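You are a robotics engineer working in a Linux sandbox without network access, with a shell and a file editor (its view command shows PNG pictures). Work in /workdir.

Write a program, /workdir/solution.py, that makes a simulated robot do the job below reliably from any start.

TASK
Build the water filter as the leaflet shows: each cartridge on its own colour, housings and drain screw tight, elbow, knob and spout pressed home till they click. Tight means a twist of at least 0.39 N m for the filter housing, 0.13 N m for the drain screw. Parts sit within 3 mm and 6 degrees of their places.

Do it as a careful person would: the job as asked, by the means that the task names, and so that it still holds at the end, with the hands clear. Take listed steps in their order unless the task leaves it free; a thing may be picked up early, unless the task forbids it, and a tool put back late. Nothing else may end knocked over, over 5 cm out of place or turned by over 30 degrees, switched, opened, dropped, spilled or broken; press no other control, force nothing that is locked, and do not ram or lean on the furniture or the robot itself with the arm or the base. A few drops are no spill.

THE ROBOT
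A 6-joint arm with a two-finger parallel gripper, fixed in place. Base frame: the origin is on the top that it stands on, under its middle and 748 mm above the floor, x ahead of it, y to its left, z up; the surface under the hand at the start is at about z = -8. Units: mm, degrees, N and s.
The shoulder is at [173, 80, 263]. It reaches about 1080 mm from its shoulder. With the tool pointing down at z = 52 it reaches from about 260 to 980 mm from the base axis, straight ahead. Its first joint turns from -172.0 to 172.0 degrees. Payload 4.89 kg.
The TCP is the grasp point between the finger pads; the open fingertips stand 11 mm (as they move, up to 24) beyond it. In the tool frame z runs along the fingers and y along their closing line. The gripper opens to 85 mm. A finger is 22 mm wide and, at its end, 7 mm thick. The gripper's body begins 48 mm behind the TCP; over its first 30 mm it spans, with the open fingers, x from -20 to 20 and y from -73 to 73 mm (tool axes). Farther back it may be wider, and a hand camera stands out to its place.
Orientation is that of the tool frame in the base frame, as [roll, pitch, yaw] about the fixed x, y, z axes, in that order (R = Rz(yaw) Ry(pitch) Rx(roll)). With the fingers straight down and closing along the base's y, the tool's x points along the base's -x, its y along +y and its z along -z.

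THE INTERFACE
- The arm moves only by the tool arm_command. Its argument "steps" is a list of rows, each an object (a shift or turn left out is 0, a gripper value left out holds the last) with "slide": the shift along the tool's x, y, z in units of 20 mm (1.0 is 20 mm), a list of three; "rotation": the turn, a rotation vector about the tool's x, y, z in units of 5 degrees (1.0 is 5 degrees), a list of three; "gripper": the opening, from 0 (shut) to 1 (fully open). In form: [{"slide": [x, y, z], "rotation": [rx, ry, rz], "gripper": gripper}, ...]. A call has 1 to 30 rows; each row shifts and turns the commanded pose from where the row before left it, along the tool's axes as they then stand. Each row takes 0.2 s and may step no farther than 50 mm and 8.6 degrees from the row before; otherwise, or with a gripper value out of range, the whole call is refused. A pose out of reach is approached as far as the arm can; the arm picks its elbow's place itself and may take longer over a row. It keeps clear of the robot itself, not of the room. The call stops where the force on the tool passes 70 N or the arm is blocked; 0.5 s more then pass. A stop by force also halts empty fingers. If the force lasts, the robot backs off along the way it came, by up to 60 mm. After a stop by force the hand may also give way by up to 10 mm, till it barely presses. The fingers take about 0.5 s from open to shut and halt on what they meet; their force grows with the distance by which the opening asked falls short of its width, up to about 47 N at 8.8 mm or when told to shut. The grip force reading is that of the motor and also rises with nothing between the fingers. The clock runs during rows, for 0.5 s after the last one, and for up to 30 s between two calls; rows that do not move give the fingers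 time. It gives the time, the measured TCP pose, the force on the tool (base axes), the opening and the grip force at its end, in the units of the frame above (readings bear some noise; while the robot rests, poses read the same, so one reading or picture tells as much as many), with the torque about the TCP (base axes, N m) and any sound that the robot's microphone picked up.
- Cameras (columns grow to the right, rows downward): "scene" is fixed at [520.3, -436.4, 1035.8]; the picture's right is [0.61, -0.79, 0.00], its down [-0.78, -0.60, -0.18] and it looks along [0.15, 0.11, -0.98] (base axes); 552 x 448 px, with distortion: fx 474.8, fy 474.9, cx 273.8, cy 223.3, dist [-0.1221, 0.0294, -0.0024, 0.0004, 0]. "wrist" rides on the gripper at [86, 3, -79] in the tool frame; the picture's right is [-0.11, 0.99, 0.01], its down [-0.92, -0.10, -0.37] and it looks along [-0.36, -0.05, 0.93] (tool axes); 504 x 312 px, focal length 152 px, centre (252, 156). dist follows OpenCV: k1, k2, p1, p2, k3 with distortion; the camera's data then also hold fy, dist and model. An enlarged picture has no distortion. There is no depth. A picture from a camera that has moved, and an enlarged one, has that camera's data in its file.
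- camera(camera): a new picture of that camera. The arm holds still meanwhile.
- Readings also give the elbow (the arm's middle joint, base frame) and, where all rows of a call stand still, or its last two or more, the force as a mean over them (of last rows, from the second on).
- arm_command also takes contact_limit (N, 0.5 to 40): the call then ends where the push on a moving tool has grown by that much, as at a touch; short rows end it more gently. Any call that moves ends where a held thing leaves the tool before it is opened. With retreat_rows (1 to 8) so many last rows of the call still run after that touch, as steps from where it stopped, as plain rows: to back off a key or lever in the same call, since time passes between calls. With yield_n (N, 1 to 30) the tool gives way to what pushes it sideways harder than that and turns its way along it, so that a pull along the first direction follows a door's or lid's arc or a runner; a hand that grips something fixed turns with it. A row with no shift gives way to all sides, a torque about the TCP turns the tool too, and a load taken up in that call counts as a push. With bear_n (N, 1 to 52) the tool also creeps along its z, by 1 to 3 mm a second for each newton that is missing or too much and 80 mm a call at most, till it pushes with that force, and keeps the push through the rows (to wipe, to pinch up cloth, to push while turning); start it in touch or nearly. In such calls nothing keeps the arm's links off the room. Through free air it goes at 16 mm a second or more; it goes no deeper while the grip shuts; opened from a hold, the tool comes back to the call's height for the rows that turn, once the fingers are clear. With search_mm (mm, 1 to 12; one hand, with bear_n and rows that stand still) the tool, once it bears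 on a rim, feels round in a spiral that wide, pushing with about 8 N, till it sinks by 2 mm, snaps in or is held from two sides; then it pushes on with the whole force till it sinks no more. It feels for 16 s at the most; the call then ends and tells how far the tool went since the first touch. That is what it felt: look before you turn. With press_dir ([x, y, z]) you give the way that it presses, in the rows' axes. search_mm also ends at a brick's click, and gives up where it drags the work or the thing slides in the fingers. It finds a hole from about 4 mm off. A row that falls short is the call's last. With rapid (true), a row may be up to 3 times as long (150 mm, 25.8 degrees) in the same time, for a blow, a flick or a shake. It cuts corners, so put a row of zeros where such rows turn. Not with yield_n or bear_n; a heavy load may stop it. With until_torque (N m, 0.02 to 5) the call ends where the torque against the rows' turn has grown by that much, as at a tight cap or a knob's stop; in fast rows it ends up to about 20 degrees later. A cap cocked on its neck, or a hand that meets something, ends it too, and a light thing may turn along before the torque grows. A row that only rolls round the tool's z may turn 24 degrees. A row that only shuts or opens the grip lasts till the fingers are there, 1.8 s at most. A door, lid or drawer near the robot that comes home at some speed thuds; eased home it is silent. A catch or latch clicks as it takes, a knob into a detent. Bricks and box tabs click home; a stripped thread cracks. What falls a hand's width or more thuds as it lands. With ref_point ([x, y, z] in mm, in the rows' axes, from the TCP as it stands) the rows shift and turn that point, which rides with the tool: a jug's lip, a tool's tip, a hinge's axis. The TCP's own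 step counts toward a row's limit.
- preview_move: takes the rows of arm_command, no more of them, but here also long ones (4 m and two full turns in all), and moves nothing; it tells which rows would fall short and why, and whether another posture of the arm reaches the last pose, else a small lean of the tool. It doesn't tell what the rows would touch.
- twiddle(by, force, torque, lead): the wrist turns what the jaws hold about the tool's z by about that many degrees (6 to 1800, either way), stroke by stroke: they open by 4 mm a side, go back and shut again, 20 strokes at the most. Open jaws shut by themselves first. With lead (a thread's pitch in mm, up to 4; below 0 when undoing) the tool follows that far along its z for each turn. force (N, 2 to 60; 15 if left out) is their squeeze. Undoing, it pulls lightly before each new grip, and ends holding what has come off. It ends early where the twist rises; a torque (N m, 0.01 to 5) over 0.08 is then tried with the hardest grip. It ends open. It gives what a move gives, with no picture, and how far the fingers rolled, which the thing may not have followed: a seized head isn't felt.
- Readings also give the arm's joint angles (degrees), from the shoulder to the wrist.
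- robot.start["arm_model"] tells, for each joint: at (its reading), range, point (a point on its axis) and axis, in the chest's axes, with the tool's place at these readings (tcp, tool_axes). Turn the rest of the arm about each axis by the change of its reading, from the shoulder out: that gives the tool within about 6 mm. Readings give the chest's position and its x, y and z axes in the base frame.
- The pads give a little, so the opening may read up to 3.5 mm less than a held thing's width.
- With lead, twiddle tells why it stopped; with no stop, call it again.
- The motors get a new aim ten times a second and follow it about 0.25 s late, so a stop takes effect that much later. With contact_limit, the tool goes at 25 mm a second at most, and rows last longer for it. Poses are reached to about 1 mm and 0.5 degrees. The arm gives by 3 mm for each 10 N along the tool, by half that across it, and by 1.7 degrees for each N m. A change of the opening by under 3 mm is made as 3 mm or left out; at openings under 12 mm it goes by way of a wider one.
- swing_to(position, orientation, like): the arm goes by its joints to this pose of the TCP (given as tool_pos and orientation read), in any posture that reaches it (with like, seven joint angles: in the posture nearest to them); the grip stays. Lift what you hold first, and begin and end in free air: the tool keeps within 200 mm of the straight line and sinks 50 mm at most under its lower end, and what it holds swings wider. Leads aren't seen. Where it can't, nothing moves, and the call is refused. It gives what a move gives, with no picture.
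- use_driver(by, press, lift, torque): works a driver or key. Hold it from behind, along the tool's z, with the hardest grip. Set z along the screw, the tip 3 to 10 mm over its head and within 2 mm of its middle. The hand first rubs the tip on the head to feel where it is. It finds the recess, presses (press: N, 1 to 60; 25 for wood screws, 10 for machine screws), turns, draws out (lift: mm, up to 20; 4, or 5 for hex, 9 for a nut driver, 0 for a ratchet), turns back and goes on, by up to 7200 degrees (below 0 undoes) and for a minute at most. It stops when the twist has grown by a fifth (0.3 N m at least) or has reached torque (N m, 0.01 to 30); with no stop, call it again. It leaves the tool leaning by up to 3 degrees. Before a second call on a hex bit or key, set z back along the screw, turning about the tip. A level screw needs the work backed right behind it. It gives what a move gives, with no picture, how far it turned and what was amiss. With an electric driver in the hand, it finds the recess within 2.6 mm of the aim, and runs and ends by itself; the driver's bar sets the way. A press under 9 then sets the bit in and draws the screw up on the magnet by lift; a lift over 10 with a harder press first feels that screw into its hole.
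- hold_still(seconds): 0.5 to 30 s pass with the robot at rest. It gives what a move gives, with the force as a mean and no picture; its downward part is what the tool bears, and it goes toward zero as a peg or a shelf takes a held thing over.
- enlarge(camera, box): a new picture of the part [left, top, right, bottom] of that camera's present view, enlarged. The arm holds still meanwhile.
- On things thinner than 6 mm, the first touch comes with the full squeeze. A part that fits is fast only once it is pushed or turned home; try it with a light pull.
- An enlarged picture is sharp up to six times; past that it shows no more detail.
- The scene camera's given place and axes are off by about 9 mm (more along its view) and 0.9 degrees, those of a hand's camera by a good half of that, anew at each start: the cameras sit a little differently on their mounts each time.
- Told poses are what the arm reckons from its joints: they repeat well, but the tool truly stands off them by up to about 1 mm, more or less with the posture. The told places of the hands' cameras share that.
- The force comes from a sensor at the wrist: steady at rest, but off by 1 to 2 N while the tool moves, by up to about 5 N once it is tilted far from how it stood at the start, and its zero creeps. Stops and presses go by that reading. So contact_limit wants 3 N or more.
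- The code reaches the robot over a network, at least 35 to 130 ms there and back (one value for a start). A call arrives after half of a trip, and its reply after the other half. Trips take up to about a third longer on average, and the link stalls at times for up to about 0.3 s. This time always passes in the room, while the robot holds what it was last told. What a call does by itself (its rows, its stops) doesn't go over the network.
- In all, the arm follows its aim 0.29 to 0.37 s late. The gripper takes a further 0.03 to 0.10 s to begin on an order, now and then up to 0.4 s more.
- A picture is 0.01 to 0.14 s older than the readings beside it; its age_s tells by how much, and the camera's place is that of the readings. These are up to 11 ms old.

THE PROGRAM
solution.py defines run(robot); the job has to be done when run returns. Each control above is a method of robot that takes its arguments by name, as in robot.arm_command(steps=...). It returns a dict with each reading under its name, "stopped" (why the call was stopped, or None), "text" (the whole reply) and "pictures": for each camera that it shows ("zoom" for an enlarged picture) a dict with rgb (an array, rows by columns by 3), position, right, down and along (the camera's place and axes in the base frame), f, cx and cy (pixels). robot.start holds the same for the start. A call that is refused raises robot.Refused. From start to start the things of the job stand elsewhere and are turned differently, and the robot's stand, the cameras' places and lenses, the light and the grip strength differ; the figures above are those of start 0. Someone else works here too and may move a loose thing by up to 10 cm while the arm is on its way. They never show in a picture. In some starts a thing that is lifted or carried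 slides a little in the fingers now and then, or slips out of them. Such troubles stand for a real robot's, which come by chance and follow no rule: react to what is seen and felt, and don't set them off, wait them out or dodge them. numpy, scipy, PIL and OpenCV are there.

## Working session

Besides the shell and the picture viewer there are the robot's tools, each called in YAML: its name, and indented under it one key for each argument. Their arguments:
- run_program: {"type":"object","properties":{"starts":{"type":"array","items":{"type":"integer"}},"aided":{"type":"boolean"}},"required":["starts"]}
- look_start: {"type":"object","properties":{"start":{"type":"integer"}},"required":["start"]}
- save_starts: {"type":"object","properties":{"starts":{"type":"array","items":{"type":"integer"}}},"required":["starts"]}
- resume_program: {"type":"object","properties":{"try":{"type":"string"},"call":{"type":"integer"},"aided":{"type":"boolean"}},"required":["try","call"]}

Start 0 reads:
time: 0.0
tool_pos: [466.1, -340.5, 249.8]
orientation: [-180.0, 0.0, 180.0]
contact_force: [0.0, 0.0, 0.0]
wrist_torque: [0.0, 0.0, 0.0]
grip_width: 85.2
grasp_force: 0.0
joint angles: [-54.6, 9.5, 0.0, 109.5, 119.0, 90.0, -54.6]
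elbow: [105.9, -53.2, 682.0]
chest position: [-0.0, 0.1, 263.1]
chest axes: [[1.0, 0.0, 0.0], [0.0, 1.0, 0.0], [0.0, 0.0, 1.0]]
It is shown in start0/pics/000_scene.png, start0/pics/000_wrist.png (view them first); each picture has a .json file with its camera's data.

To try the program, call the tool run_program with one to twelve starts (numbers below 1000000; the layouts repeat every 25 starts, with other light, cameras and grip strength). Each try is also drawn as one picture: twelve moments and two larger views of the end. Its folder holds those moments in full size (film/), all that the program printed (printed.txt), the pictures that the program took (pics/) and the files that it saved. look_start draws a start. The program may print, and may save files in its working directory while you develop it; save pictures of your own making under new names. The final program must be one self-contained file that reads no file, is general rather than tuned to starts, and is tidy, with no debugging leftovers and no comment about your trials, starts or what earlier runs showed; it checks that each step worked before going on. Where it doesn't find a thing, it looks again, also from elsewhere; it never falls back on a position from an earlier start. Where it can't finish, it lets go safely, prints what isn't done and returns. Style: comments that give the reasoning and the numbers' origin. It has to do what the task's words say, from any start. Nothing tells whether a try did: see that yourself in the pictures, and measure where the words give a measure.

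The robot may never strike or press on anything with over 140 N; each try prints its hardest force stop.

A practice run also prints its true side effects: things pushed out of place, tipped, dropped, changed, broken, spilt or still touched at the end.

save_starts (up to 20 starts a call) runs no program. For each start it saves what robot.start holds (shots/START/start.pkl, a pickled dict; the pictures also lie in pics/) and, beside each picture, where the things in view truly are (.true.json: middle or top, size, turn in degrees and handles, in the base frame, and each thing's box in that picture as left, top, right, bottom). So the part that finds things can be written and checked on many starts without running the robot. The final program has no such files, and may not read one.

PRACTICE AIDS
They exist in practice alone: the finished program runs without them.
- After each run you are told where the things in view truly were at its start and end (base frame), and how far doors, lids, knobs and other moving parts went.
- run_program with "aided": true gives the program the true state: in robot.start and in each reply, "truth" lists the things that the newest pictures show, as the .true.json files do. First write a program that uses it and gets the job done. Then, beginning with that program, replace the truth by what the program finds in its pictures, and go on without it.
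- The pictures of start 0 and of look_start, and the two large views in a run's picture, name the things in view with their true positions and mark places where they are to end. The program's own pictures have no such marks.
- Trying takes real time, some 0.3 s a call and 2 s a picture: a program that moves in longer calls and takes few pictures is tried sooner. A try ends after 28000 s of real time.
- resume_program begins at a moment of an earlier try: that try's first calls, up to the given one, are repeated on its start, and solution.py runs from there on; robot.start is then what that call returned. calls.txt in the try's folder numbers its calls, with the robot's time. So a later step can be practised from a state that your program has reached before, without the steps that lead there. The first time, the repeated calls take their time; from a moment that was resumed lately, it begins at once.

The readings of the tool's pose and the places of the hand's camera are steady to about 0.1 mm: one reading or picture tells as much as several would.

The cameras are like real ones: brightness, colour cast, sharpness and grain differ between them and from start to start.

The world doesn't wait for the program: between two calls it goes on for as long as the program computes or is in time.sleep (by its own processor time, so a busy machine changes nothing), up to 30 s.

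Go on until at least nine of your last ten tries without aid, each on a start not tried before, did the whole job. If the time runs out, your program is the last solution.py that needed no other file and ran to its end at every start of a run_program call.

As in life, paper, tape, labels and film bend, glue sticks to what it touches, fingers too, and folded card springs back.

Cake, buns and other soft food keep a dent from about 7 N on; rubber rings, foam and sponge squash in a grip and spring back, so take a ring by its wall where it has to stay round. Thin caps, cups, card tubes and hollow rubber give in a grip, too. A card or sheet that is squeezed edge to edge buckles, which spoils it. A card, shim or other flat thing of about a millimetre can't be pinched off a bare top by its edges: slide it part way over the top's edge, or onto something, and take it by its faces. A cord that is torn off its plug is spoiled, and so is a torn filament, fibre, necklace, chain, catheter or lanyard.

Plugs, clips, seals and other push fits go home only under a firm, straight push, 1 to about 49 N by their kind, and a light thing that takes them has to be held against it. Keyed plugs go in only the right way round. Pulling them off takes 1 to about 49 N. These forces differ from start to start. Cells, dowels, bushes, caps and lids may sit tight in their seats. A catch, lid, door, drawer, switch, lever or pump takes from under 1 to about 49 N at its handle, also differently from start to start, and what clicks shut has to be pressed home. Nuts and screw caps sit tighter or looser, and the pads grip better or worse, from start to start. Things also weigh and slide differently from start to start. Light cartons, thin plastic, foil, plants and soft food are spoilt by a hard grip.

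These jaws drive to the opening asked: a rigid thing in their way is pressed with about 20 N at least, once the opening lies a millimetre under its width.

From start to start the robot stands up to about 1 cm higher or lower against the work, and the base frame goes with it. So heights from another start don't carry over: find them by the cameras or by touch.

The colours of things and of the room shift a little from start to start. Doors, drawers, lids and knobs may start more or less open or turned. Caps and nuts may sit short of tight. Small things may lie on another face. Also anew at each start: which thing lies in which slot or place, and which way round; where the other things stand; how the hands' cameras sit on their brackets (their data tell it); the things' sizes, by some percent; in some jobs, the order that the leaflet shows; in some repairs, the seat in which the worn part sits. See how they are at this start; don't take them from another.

```bash
cd /workdir && ls -laR . | head -50 && cat start0/pics/*.json; nproc; python3 -c "import cv2, scipy, numpy; print(cv2.__version__, scipy.__version__, numpy.__version__)"
```

```text
.:
total 16
drwxr-xr-x  4 agent agent 4096 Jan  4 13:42 .
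drwxr-xr-x 22 root  root  4096 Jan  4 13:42 ..
drwxr-xr-x  2 agent agent 4096 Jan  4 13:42 pics
drwxr-xr-x  3 agent agent 4096 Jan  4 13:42 start0

./pics:
total 8
drwxr-xr-x 2 agent agent 4096 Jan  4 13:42 .
drwxr-xr-x 4 agent agent 4096 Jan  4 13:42 ..

./start0:
total 12
drwxr-xr-x 3 agent agent 4096 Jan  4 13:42 .
drwxr-xr-x 4 agent agent 4096 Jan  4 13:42 ..
drwxr-xr-x 2 agent agent 4096 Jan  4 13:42 pics

./start0/pics:
total 560
drwxr-xr-x 2 agent agent   4096 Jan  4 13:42 .
drwxr-xr-x 3 agent agent   4096 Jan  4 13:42 ..
-rw-r--r-- 1 agent agent    274 Jan  1  1970 000_scene.json
-rw-r--r-- 1 agent agent 327278 Jan  1  1970 000_scene.png
-rw-r--r-- 1 agent agent    197 Jan  1  1970 000_wrist.json
-rw-r--r-- 1 agent agent 226881 Jan  1  1970 000_wrist.png
{"position": [520.3, -436.4, 1035.8], "right": [0.6113, -0.7914, 0.0], "down": [-0.7778, -0.6009, -0.1842], "along": [0.1458, 0.1126, -0.9829], "f": 474.8, "cx": 273.8, "cy": 223.3, "fy": 474.9, "dist": [-0.1221, 0.0294, -0.0024, 0.0004, 0], "model": "radial", "age_s": 0.1}{"position": [381.6, -337.7, 328.7], "right": [0.1103, 0.9939, -0.0094], "down": [0.9245, -0.0991, 0.368], "along": [0.3648, -0.0493, -0.9298], "f": 152.3, "cx": 252.0, "cy": 156.0, "age_s": 0.114}2
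4.12.0 1.16.1 2.3.5
```

View /workdir/start0/pics/000_scene.png

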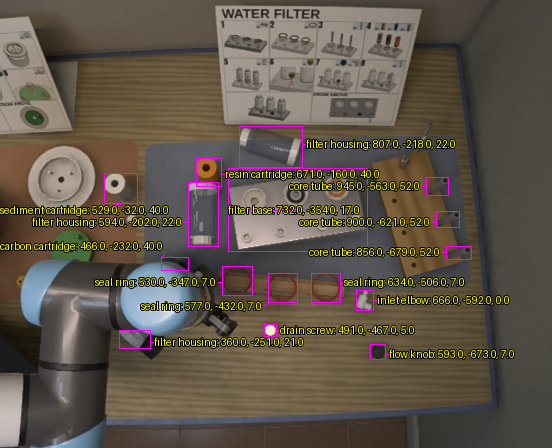

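View /workdir/start0/pics/000_wrist.png

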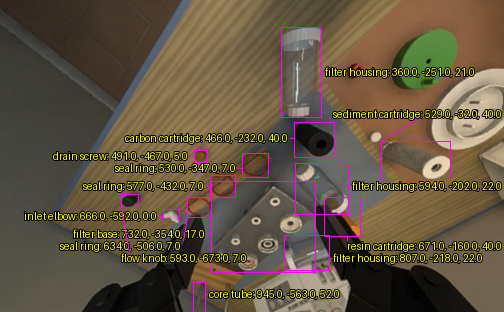

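save_starts:
  starts: [0,1,2,3,4,5,6,7,8,9,10,11,12,13,14,15,16,17,18,19]

```text
shots/0: start.pkl, pics/000_scene.true.json, pics/000_wrist.true.json
shots/1: start.pkl, pics/000_scene.true.json, pics/000_wrist.true.json
shots/2: start.pkl, pics/000_scene.true.json, pics/000_wrist.true.json
shots/3: start.pkl, pics/000_scene.true.json, pics/000_wrist.true.json
shots/4: start.pkl, pics/000_scene.true.json, pics/000_wrist.true.json
shots/5: start.pkl, pics/000_scene.true.json, pics/000_wrist.true.json
shots/6: start.pkl, pics/000_scene.true.json, pics/000_wrist.true.json
shots/7: start.pkl, pics/000_scene.true.json, pics/000_wrist.true.json
shots/8: start.pkl, pics/000_scene.true.json, pics/000_wrist.true.json
shots/9: start.pkl, pics/000_scene.true.json, pics/000_wrist.true.json
shots/10: start.pkl, pics/000_scene.true.json, pics/000_wrist.true.json
shots/11: start.pkl, pics/000_scene.true.json, pics/000_wrist.true.json
shots/12: start.pkl, pics/000_scene.true.json, pics/000_wrist.true.json
shots/13: start.pkl, pics/000_scene.true.json, pics/000_wrist.true.json
shots/14: start.pkl, pics/000_scene.true.json, pics/000_wrist.true.json
shots/15: start.pkl, pics/000_scene.true.json, pics/000_wrist.true.json
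shots/16: start.pkl, pics/000_scene.true.json, pics/000_wrist.true.json
shots/17: start.pkl, pics/000_scene.true.json, pics/000_wrist.true.json
shots/18: start.pkl, pics/000_scene.true.json, pics/000_wrist.true.json
shots/19: start.pkl, pics/000_scene.true.json, pics/000_wrist.true.json
```

```bash
cd /workdir && ls -R shots | head -30; cat shots/0/pics/*.true.json; python3 -c "
import pickle
d=pickle.load(open('shots/0/start.pkl','rb'))
for k,v in d.items():
    if k!='pictures': print(k,':',v)
for k,v in d['pictures'].items():
    print(k,{a:(b if a!='rgb' else b.shape) for a,b in v.items()})
"
```

```text
shots:
0
1
10
11
12
13
14
15
16
17
18
19
2
3
4
5
6
7
8
9

shots/0:
pics
start.pkl

shots/0/pics:
000_scene.json
000_scene.png
000_scene.true.json
{"time_s": 0.0, "things": [{"name": "filter base", "centre": [732.0, -354.0, 17.0], "size": [283.0, 141.0, 50.0], "yaw": -43.0, "tilt": 0, "foot_top_z": [-8.0, 42.0], "box": [228, 168, 367, 251]}, {"name": "seal ring", "centre": [530.0, -347.0, 7.0], "size": [61.0, 61.0, 5.0], "yaw": 141.0, "tilt": 0, "foot_top_z": [4.0, 10.0], "box": [222, 266, 252, 295]}, {"name": "core tube", "centre": [856.0, -679.0, 52.0], "size": [14.0, 14.0, 112.0], "yaw": -34.0, "tilt": 0, "foot_top_z": [-4.0, 108.0], "box": [446, 246, 471, 259]}, {"name": "sediment cartridge", "centre": [529.0, -32.0, 40.0], "size": [42.0, 42.0, 96.0], "yaw": -97.0, "tilt": 0, "foot_top_z": [-8.0, 88.0], "box": [104, 173, 137, 203]}, {"name": "seal ring", "centre": [577.0, -432.0, 7.0], "size": [61.0, 61.0, 5.0], "yaw": 115.0, "tilt": 0, "foot_top_z": [4.0, 10.0], "box": [268, 273, 297, 302]}, {"name": "core tube", "centre": [900.0, -621.0, 52.0], "size": [14.0, 14.0, 112.0], "yaw": 95.0, "tilt": 0, "foot_top_z": [-4.0, 108.0], "box": [436, 211, 459, 227]}, {"name":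 "carbon cartridge", "centre": [466.0, -232.0, 40.0], "size": [42.0, 42.0, 96.0], "yaw": 50.0, "tilt": 0, "foot_top_z": [-8.0, 88.0], "box": [161, 257, 188, 270]}, {"name": "seal ring", "centre": [634.0, -506.0, 7.0], "size": [61.0, 61.0, 5.0], "yaw": 124.0, "tilt": 0, "foot_top_z": [4.0, 10.0], "box": [311, 273, 340, 302]}, {"name": "core tube", "centre": [945.0, -563.0, 52.0], "size": [14.0, 14.0, 112.0], "yaw": -8.0, "tilt": 0, "foot_top_z": [-4.0, 108.0], "box": [426, 177, 448, 195]}, {"name": "resin cartridge", "centre": [671.0, -160.0, 40.0], "size": [42.0, 42.0, 96.0], "yaw": -80.0, "tilt": 0, "foot_top_z": [-8.0, 88.0], "box": [196, 158, 221, 186]}, {"name": "filter housing", "centre": [594.0, -202.0, 22.0], "size": [60.0, 60.0, 130.0], "yaw": -141.0, "tilt": 90, "foot_top_z": [-8.0, 51.0], "box": [188, 182, 218, 246]}, {"name": "filter housing", "centre": [360.0, -251.0, 21.0], "size": [60.0, 60.0, 130.0], "yaw": -91.0, "tilt": 90, "foot_top_z": [-9.0, 52.0], "box": [119, 330, 150, 348]}, {"name": "filter housing", "centre": [807.0, -218.0, 22.0], "size": [60.0, 60.0, 130.0], "yaw": 110.0, "tilt": 90, "foot_top_z": [-8.0, 51.0], "box": [239, 126, 302, 167]}, {"name": "inlet elbow", "centre": [666.0, -592.0, 0.0], "size": [34.0, 18.0, 40.0], "yaw": 105.0, "tilt": 90, "foot_top_z": [-11.0, 11.0], "box": [356, 290, 373, 310]}, {"name": "drain screw", "centre": [491.0, -467.0, 5.0], "size": [23.0, 23.0, 27.0], "yaw": -41.0, "tilt": 0, "foot_top_z": [-8.0, 19.0], "box": [264, 324, 276, 336]}, {"name": "flow knob", "centre": [593.0, -673.0, 7.0], "size": [28.0, 28.0, 31.0], "yaw": 101.0, "tilt": 0, "foot_top_z": [-8.0, 23.0], "box": [370, 344, 385, 359]}]}{"time_s": 0.0, "things": [{"name": "filter base", "centre": [732.0, -354.0, 17.0], "size": [283.0, 141.0, 50.0],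 "yaw": -43.0, "tilt": 0, "foot_top_z": [-8.0, 42.0], "box": [211, 181, 315, 272]}, {"name": "seal ring", "centre": [530.0, -347.0, 7.0], "size": [61.0, 61.0, 5.0], "yaw": 141.0, "tilt": 0, "foot_top_z": [4.0, 10.0], "box": [242, 153, 268, 177]}, {"name": "core tube", "centre": [856.0, -679.0, 52.0], "size": [14.0, 14.0, 112.0], "yaw": -34.0, "tilt": 0, "foot_top_z": [-4.0, 108.0]}, {"name": "sediment cartridge", "centre": [529.0, -32.0, 40.0], "size": [42.0, 42.0, 96.0], "yaw": -97.0, "tilt": 0, "foot_top_z": [-8.0, 88.0], "box": [381, 141, 450, 179]}, {"name": "seal ring", "centre": [577.0, -432.0, 7.0], "size": [61.0, 61.0, 5.0], "yaw": 115.0, "tilt": 0, "foot_top_z": [4.0, 10.0], "box": [210, 175, 235, 197]}, {"name": "core tube", "centre": [900.0, -621.0, 52.0], "size": [14.0, 14.0, 112.0], "yaw": 95.0, "tilt": 0, "foot_top_z": [-4.0, 108.0]}, {"name": "carbon cartridge", "centre": [466.0, -232.0, 40.0], "size": [42.0, 42.0, 96.0], "yaw": 50.0, "tilt": 0, "foot_top_z": [-8.0, 88.0], "box": [294, 122, 334, 157]}, {"name": "seal ring", "centre": [634.0, -506.0, 7.0], "size": [61.0, 61.0, 5.0], "yaw": 124.0, "tilt": 0, "foot_top_z": [4.0, 10.0], "box": [187, 197, 211, 217]}, {"name": "core tube", "centre": [945.0, -563.0, 52.0], "size": [14.0, 14.0, 112.0], "yaw": -8.0, "tilt": 0, "foot_top_z": [-4.0, 108.0], "box": [193, 282, 205, 312]}, {"name": "resin cartridge", "centre": [671.0, -160.0, 40.0], "size": [42.0, 42.0, 96.0], "yaw": -80.0, "tilt": 0, "foot_top_z": [-8.0, 88.0], "box": [324, 197, 360, 236]}, {"name": "filter housing", "centre": [594.0, -202.0, 22.0], "size": [60.0, 60.0, 130.0], "yaw": -141.0, "tilt": 90, "foot_top_z": [-8.0, 51.0], "box": [295, 163, 348, 214]}, {"name": "filter housing", "centre": [360.0, -251.0, 21.0], "size": [60.0, 60.0, 130.0], "yaw":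 -91.0, "tilt": 90, "foot_top_z": [-9.0, 52.0], "box": [281, 27, 321, 117]}, {"name": "filter housing", "centre": [807.0, -218.0, 22.0], "size": [60.0, 60.0, 130.0], "yaw": 110.0, "tilt": 90, "foot_top_z": [-8.0, 51.0], "box": [284, 235, 329, 270]}, {"name": "inlet elbow", "centre": [666.0, -592.0, 0.0], "size": [34.0, 18.0, 40.0], "yaw": 105.0, "tilt": 90, "foot_top_z": [-11.0, 11.0], "box": [163, 209, 179, 223]}, {"name": "drain screw", "centre": [491.0, -467.0, 5.0], "size": [23.0, 23.0, 27.0], "yaw": -41.0, "tilt": 0, "foot_top_z": [-8.0, 19.0], "box": [194, 150, 207, 162]}, {"name": "flow knob", "centre": [593.0, -673.0, 7.0], "size": [28.0, 28.0, 31.0], "yaw": 101.0, "tilt": 0, "foot_top_z": [-8.0, 23.0], "box": [121, 194, 138, 207]}]}stopped : None
text : time: 0.0
tool_pos: [466.1, -340.5, 249.8]
orientation: [-180.0, 0.0, 180.0]
contact_force: [0.0, 0.0, 0.0]
wrist_torque: [0.0, 0.0, 0.0]
grip_width: 85.2
grasp_force: 0.0
joint angles: [-54.6, 9.5, 0.0, 109.5, 119.0, 90.0, -54.6]
elbow: [105.9, -53.2, 682.0]
chest position: [-0.0, 0.1, 263.1]
chest axes: [[1.0, 0.0, 0.0], [0.0, 1.0, 0.0], [0.0, 0.0, 1.0]]
time : 0.0
tool_pos : [466.1, -340.5, 249.8]
orientation : [-180.0, 0.0, 180.0]
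contact_force : [0.0, 0.0, 0.0]
wrist_torque : [0.0, 0.0, 0.0]
grip_width : 85.2
grasp_force : 0.0
joint angles : [-54.6, 9.5, 0.0, 109.5, 119.0, 90.0, -54.6]
elbow : [105.9, -53.2, 682.0]
chest position : [-0.0, 0.1, 263.1]
chest axes : [[1.0, 0.0, 0.0], [0.0, 1.0, 0.0], [0.0, 0.0, 1.0]]
arm_model : {'at': [-54.61, 9.51, 0.0, 109.54, 119.04, 89.99, -54.63], 'range': [[-170.0, 170.0], [-95.0, 112.0], [0.0, 0.0], [2.0, 164.0], [-66.0, 273.0], [-170.0, 170.0], [-175.0, 175.0]], 'point': [[60.0, 0.0, 0.0], [172.5, 79.9, 0.0], [172.5, 79.9, 0.0], [106.4, -53.2, 419.2], [304.8, -332.6, 228.9], [408.4, -259.0, 228.9], [466.3, -340.5, 128.9]], 'axis': [[0.0, 0.0, 1.0], [0.8152, 0.5791, 0.0], [0.0, 0.0, 0.0], [0.8152, 0.5791, 0.0], [-0.8152, -0.5791, 0.0], [-0.5791, 0.8152, 0.0001], [0.0002, 0.0002, -1.0]], 'slides': [False, False, False, False, False, False, False], 'tcp': [466.3, -340.5, -13.2], 'tool_axes': [[-1.0, -0.0004, -0.0002], [-0.0004, 1.0, 0.0002], [0.0002, 0.0002, -1.0]]}
scene {'position': array([ 520.3, -436.4, 1035.8]), 'right': array([ 0.6113, -0.7914,  0.    ]), 'down': array([-0.7778, -0.6009, -0.1842]), 'along': array([ 0.1458,  0.1126, -0.9829]), 'f': 474.8, 'cx': 273.8, 'cy': 223.3, 'fy': 474.9, 'dist': array([-0.1221,  0.0294, -0.0024,  0.0004,  0.    ]), 'model': 'radial', 'age_s': 0.1, 'rgb': (448, 552, 3)}
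wrist {'position': array([ 381.6, -337.7,  328.7]), 'right': array([ 0.1103,  0.9939, -0.0094]), 'down': array([ 0.9245, -0.0991,  0.368 ]), 'along': array([ 0.3648, -0.0493, -0.9298]), 'f': 152.3, 'cx': 252.0, 'cy': 156.0, 'age_s': 0.114, 'rgb': (312, 504, 3)}
```

save_starts:
  starts: [20,21,22,23,24,25,26,27,50,75]

```text
shots/20: start.pkl, pics/000_scene.true.json, pics/000_wrist.true.json
shots/21: start.pkl, pics/000_scene.true.json, pics/000_wrist.true.json
shots/22: start.pkl, pics/000_scene.true.json, pics/000_wrist.true.json
shots/23: start.pkl, pics/000_scene.true.json, pics/000_wrist.true.json
shots/24: start.pkl, pics/000_scene.true.json, pics/000_wrist.true.json
shots/25: start.pkl, pics/000_scene.true.json, pics/000_wrist.true.json
shots/26: start.pkl, pics/000_scene.true.json, pics/000_wrist.true.json
shots/27: start.pkl, pics/000_scene.true.json, pics/000_wrist.true.json
shots/50: start.pkl, pics/000_scene.true.json, pics/000_wrist.true.json
shots/75: start.pkl, pics/000_scene.true.json, pics/000_wrist.true.json
```

```bash
cd /workdir && mkdir -p tmp && cat > montage.py <<'E'
import sys,cv2,numpy as np
def montage(files,cols,out,scale=1.0):
    ims=[cv2.imread(f) if isinstance(f,str) else f for f in files]
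    ims=[cv2.resize(i,None,fx=scale,fy=scale,interpolation=cv2.INTER_CUBIC if scale>1 else cv2.INTER_AREA) for i in ims]
    h=max(i.shape[0] for i in ims);w=max(i.shape[1] for i in ims)
    rows=(len(ims)+cols-1)//cols
    M=np.zeros((rows*h,cols*w,3),np.uint8)
    for k,i in enumerate(ims):
        M[k//cols*h:k//cols*h+i.shape[0],k%cols*w:k%cols*w+i.shape[1]]=i
        if isinstance(files[k],str): cv2.putText(M,files[k][-34:],(k%cols*w+3,k//cols*h+12),0,0.4,(0,255,255),1)
    cv2.imwrite(out,M)
if __name__=='__main__':
    montage(sys.argv[4:],int(sys.argv[2]),sys.argv[1],float(sys.argv[3]))
E
python3 montage.py tmp/m1.png 3 1 shots/{0,1,2,3,4,5,6,7,8}/pics/000_scene.png
```

```text
(no output)
```

View /workdir/tmp/m1.png

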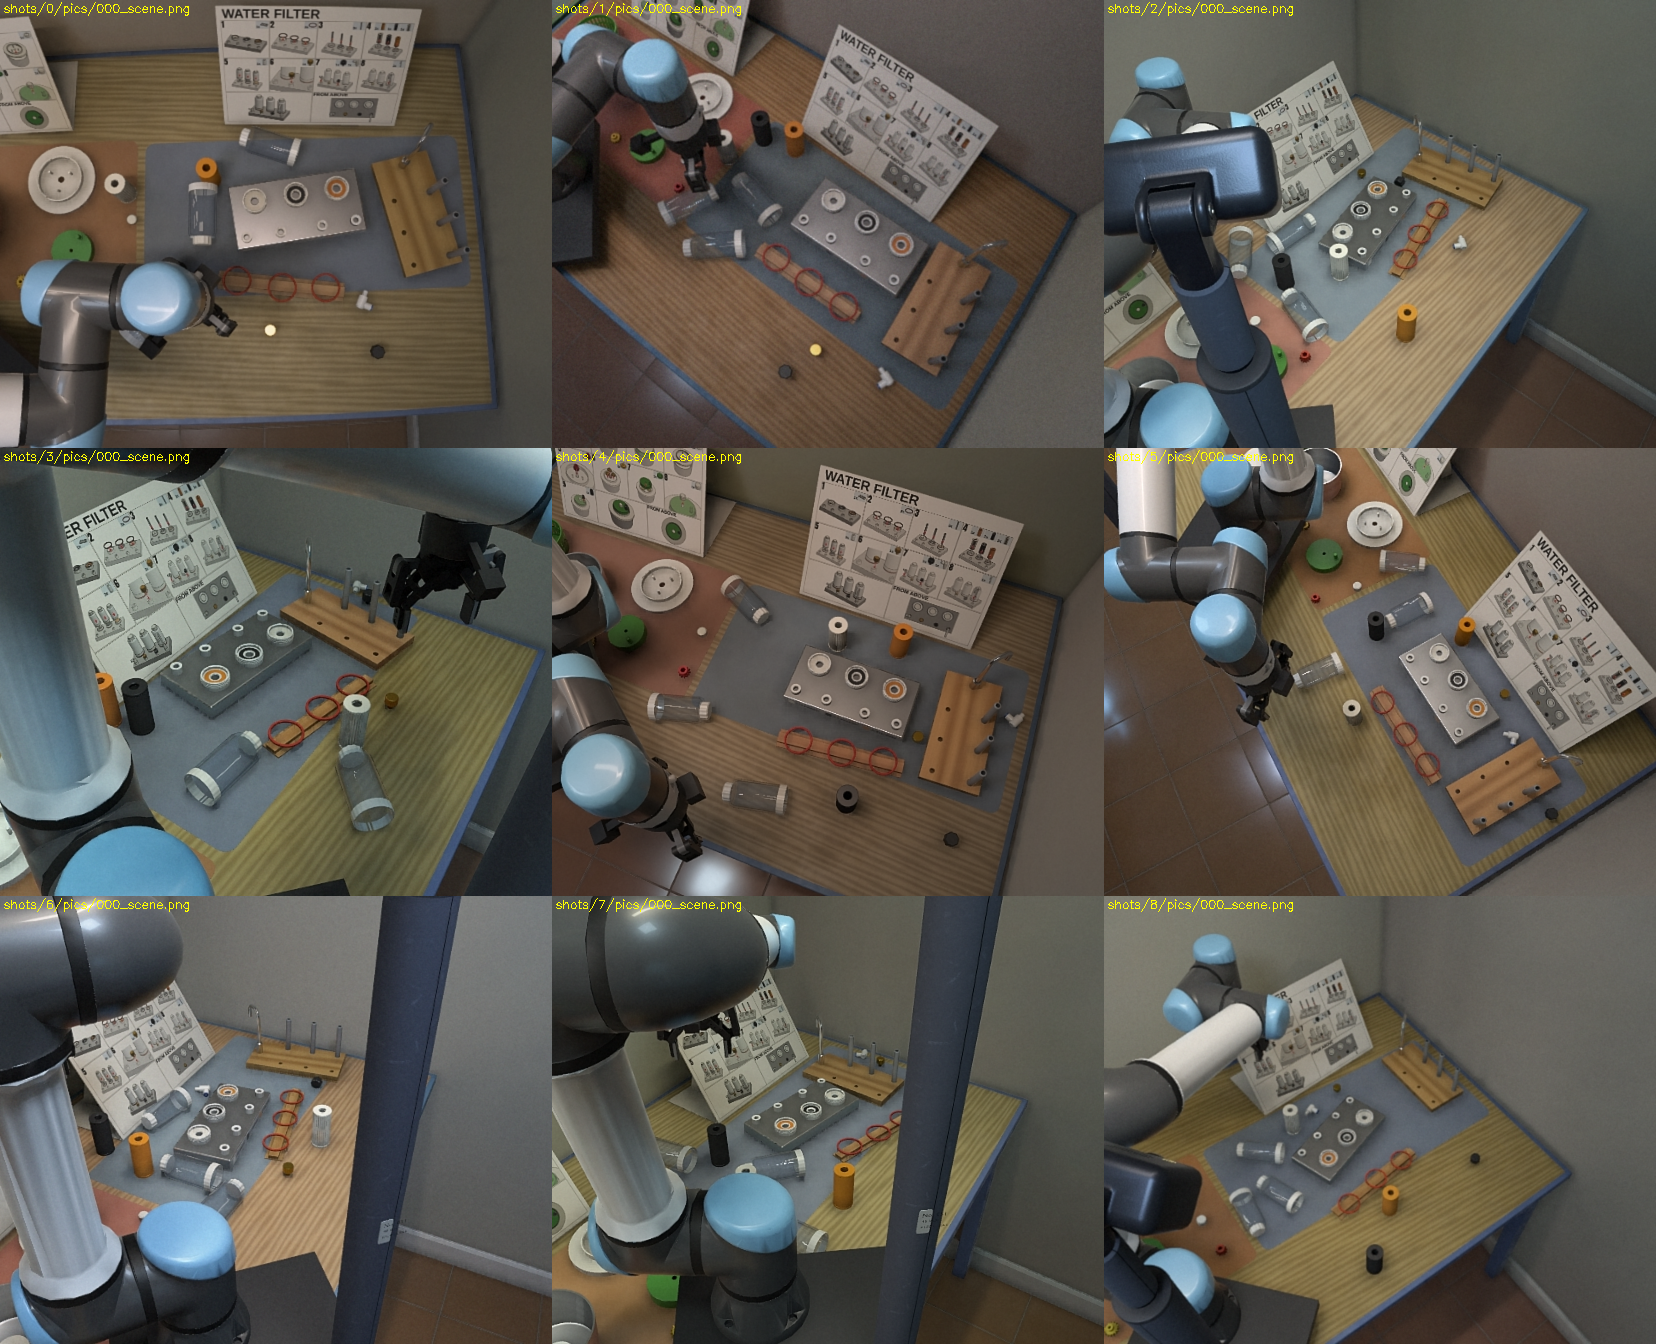

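```bash
cd /workdir && python3 montage.py tmp/m1.png 4 0.9 shots/{9,10,11,12,13,14,15,16,17,18,19,20,21,22,23,24}/pics/000_scene.png; python3 - <<'E'
import json,pickle
for s in list(range(28))+[50,75]:
    d=pickle.load(open(f'shots/{s}/start.pkl','rb'))
    t=json.load(open(f'shots/{s}/pics/000_scene.true.json'))['things']
    print(s,d['tool_pos'],d['orientation'],d['joint angles'],d['pictures']['scene']['position'],d['pictures']['scene']['f'],d['pictures']['wrist']['f'],len(t))
E
```

```text
0 [466.1, -340.5, 249.8] [-180.0, 0.0, 180.0] [-54.6, 9.5, 0.0, 109.5, 119.0, 90.0, -54.6] [ 520.3 -436.4 1035.8] 474.8 152.3 16
1 [430.4, -121.6, 251.2] [180.0, 0.0, 180.0] [-38.3, -10.6, 0.0, 129.2, 118.6, 90.0, -38.3] [ 575.7 -537.7 1002.9] 459.7 166.8 16
2 [549.5, 26.5, 306.1] [-180.0, 0.0, -180.0] [-12.8, 0.7, 0.0, 110.2, 110.9, 90.0, -12.8] [-270.4 -259.8 1101. ] 546.0 173.9 16
3 [365.3, -392.4, 302.5] [180.0, 0.0, -179.9] [-67.7, 1.9, 0.0, 109.6, 111.5, 90.0, -67.8] [-161.8  -54.8  723.6] 557.0 165.7 16
4 [245.1, -431.9, 290.1] [-180.0, 0.0, -180.0] [-83.4, -1.3, 0.0, 114.6, 113.4, 90.0, -83.3] [ 395.1 -630.5 1027. ] 491.0 145.2 16
5 [364.9, -391.9, 285.6] [-179.9, 0.0, -179.9] [-67.8, 2.7, 0.0, 111.4, 114.2, 90.1, -67.9] [ 654.9 -556.2 1083.6] 455.9 151.4 16
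6 [510.3, 187.6, 309.9] [180.0, 0.0, 180.0] [6.7, 0.2, 0.0, 110.1, 110.3, 90.0, 6.7] [-435.7   48.9  870.6] 573.9 154.0 16
7 [460.7, 86.6, 324.3] [180.0, 0.0, -180.0] [-6.9, -12.0, 0.0, 118.7, 106.7, 90.0, -6.9] [-460.3  -25.   834.8] 551.5 175.2 16
8 [604.5, 85.6, 295.0] [180.0, -0.1, -180.0] [-5.1, 9.6, 0.0, 102.1, 111.6, 90.0, -5.1] [-193.4 -384.  1215.5] 562.5 156.2 16
9 [561.3, -270.3, 278.7] [180.0, 0.0, -180.0] [-41.9, 12.8, 0.0, 100.7, 113.5, 90.0, -42.0] [-126.4   -9.9  586.5] 568.2 166.5 16
10 [295.6, -466.3, 311.5] [-179.9, 0.0, 180.0] [-78.1, 4.8, 0.0, 105.0, 109.9, 90.0, -78.1] [ 454.8 -311.5 1119.7] 544.9 172.9 16
11 [303.4, -444.2, 278.4] [-180.0, 0.0, 180.0] [-76.6, 4.5, 0.0, 110.6, 115.1, 90.0, -76.6] [  75.7 -110.9  925.2] 494.8 165.5 16
12 [335.7, -335.3, 344.6] [-179.9, 0.0, -179.9] [-68.6, -9.1, 0.0, 113.3, 104.2, 90.0, -68.7] [ 554.2 -654.7 1321.8] 557.0 154.2 16
13 [372.0, -393.1, 266.7] [-180.0, 0.0, -179.9] [-67.0, 4.6, 0.0, 112.4, 117.0, 90.0, -67.1] [ 486.6 -261.7 1037.7] 568.2 157.3 16
14 [422.7, -296.2, 281.3] [180.0, 0.0, 180.0] [-55.9, -1.0, 0.0, 115.8, 114.8, 90.0, -55.9] [ 227.  -645.   562.5] 312.5 168.7 16
15 [312.1, -338.3, 331.8] [-179.9, 0.0, -179.9] [-71.8, -10.4, 0.0, 116.3, 106.0, 90.1, -71.9] [-241.2 -248.8  651. ] 559.7 163.3 16
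16 [362.4, -350.5, 318.8] [-180.0, 0.0, -179.9] [-66.0, -3.7, 0.0, 112.5, 108.7, 90.0, -66.2] [ 406.4 -414.6 1042.6] 528.6 159.8 16
17 [385.8, -349.9, 302.9] [-179.9, 0.0, -179.9] [-63.3, -0.8, 0.0, 112.2, 111.4, 90.0, -63.4] [ 538.6 -548.7 1029.4] 420.0 166.1 16
18 [466.1, -56.5, 252.6] [179.8, -0.1, -179.9] [-27.1, -7.5, 0.0, 126.4, 118.7, 89.9, -27.2] [ 522.5 -397.7 1023.8] 423.3 171.9 16
19 [420.0, -191.0, 289.2] [179.9, 0.0, -180.0] [-47.2, -10.5, 0.0, 122.9, 112.4, 89.9, -47.2] [ 471.3 -489.7 1118.8] 474.9 172.2 16
20 [314.5, -390.1, 347.3] [-179.9, 0.0, -180.0] [-73.6, -4.6, 0.0, 109.0, 104.5, 90.0, -73.6] [-147.    -9.5  706.9] 493.6 163.9 16
21 [460.7, 89.8, 276.7] [-180.0, 0.0, 180.0] [-6.4, -9.2, 0.0, 123.9, 114.7, 90.0, -6.4] [-501.8  -77.5  823. ] 562.5 154.7 16
22 [469.4, -240.8, 274.7] [179.9, 0.0, 180.0] [-46.9, 0.4, 0.0, 115.5, 115.8, 90.0, -46.9] [  58.8 -648.1  565.3] 245.2 157.4 16
23 [406.1, -489.5, 262.8] [-180.0, 0.0, 180.0] [-67.7, 17.5, 0.0, 97.1, 114.6, 90.0, -67.7] [ 452.5 -558.7 1088. ] 386.5 160.3 16
24 [417.5, -164.4, 338.9] [179.8, 0.3, -180.0] [-44.8, -15.3, 0.0, 118.9, 103.7, 89.7, -44.8] [ 322.3 -505.3  984.9] 462.9 160.9 16
25 [485.9, -37.0, 252.2] [-180.0, 0.0, 180.0] [-23.2, -4.8, 0.0, 124.2, 119.4, 90.0, -23.3] [ 445.8 -423.2 1021.4] 444.2 169.8 16
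26 [382.7, -443.7, 289.7] [-180.0, 0.0, -180.0] [-68.1, 9.5, 0.0, 103.1, 112.6, 90.0, -68.1] [ 432.9 -396.5 1033.7] 514.1 173.4 16
27 [638.2, -54.9, 282.5] [-180.0, 0.0, -180.0] [-18.8, 14.1, 0.0, 98.6, 112.6, 90.0, -18.8] [-106.4 -289.   744.8] 462.2 149.3 16
50 [587.3, -250.2, 315.5] [-179.9, 0.0, 180.0] [-38.7, 12.9, 0.0, 95.0, 107.9, 90.0, -38.7] [ 588.9 -687.7  987.7] 450.3 175.9 16
75 [563.0, 190.9, 251.0] [-180.0, 0.0, 180.0] [6.3, 10.4, 0.0, 108.2, 118.6, 90.0, 6.4] [-1086.3    93.   1507.8] 551.5 174.0 16
```

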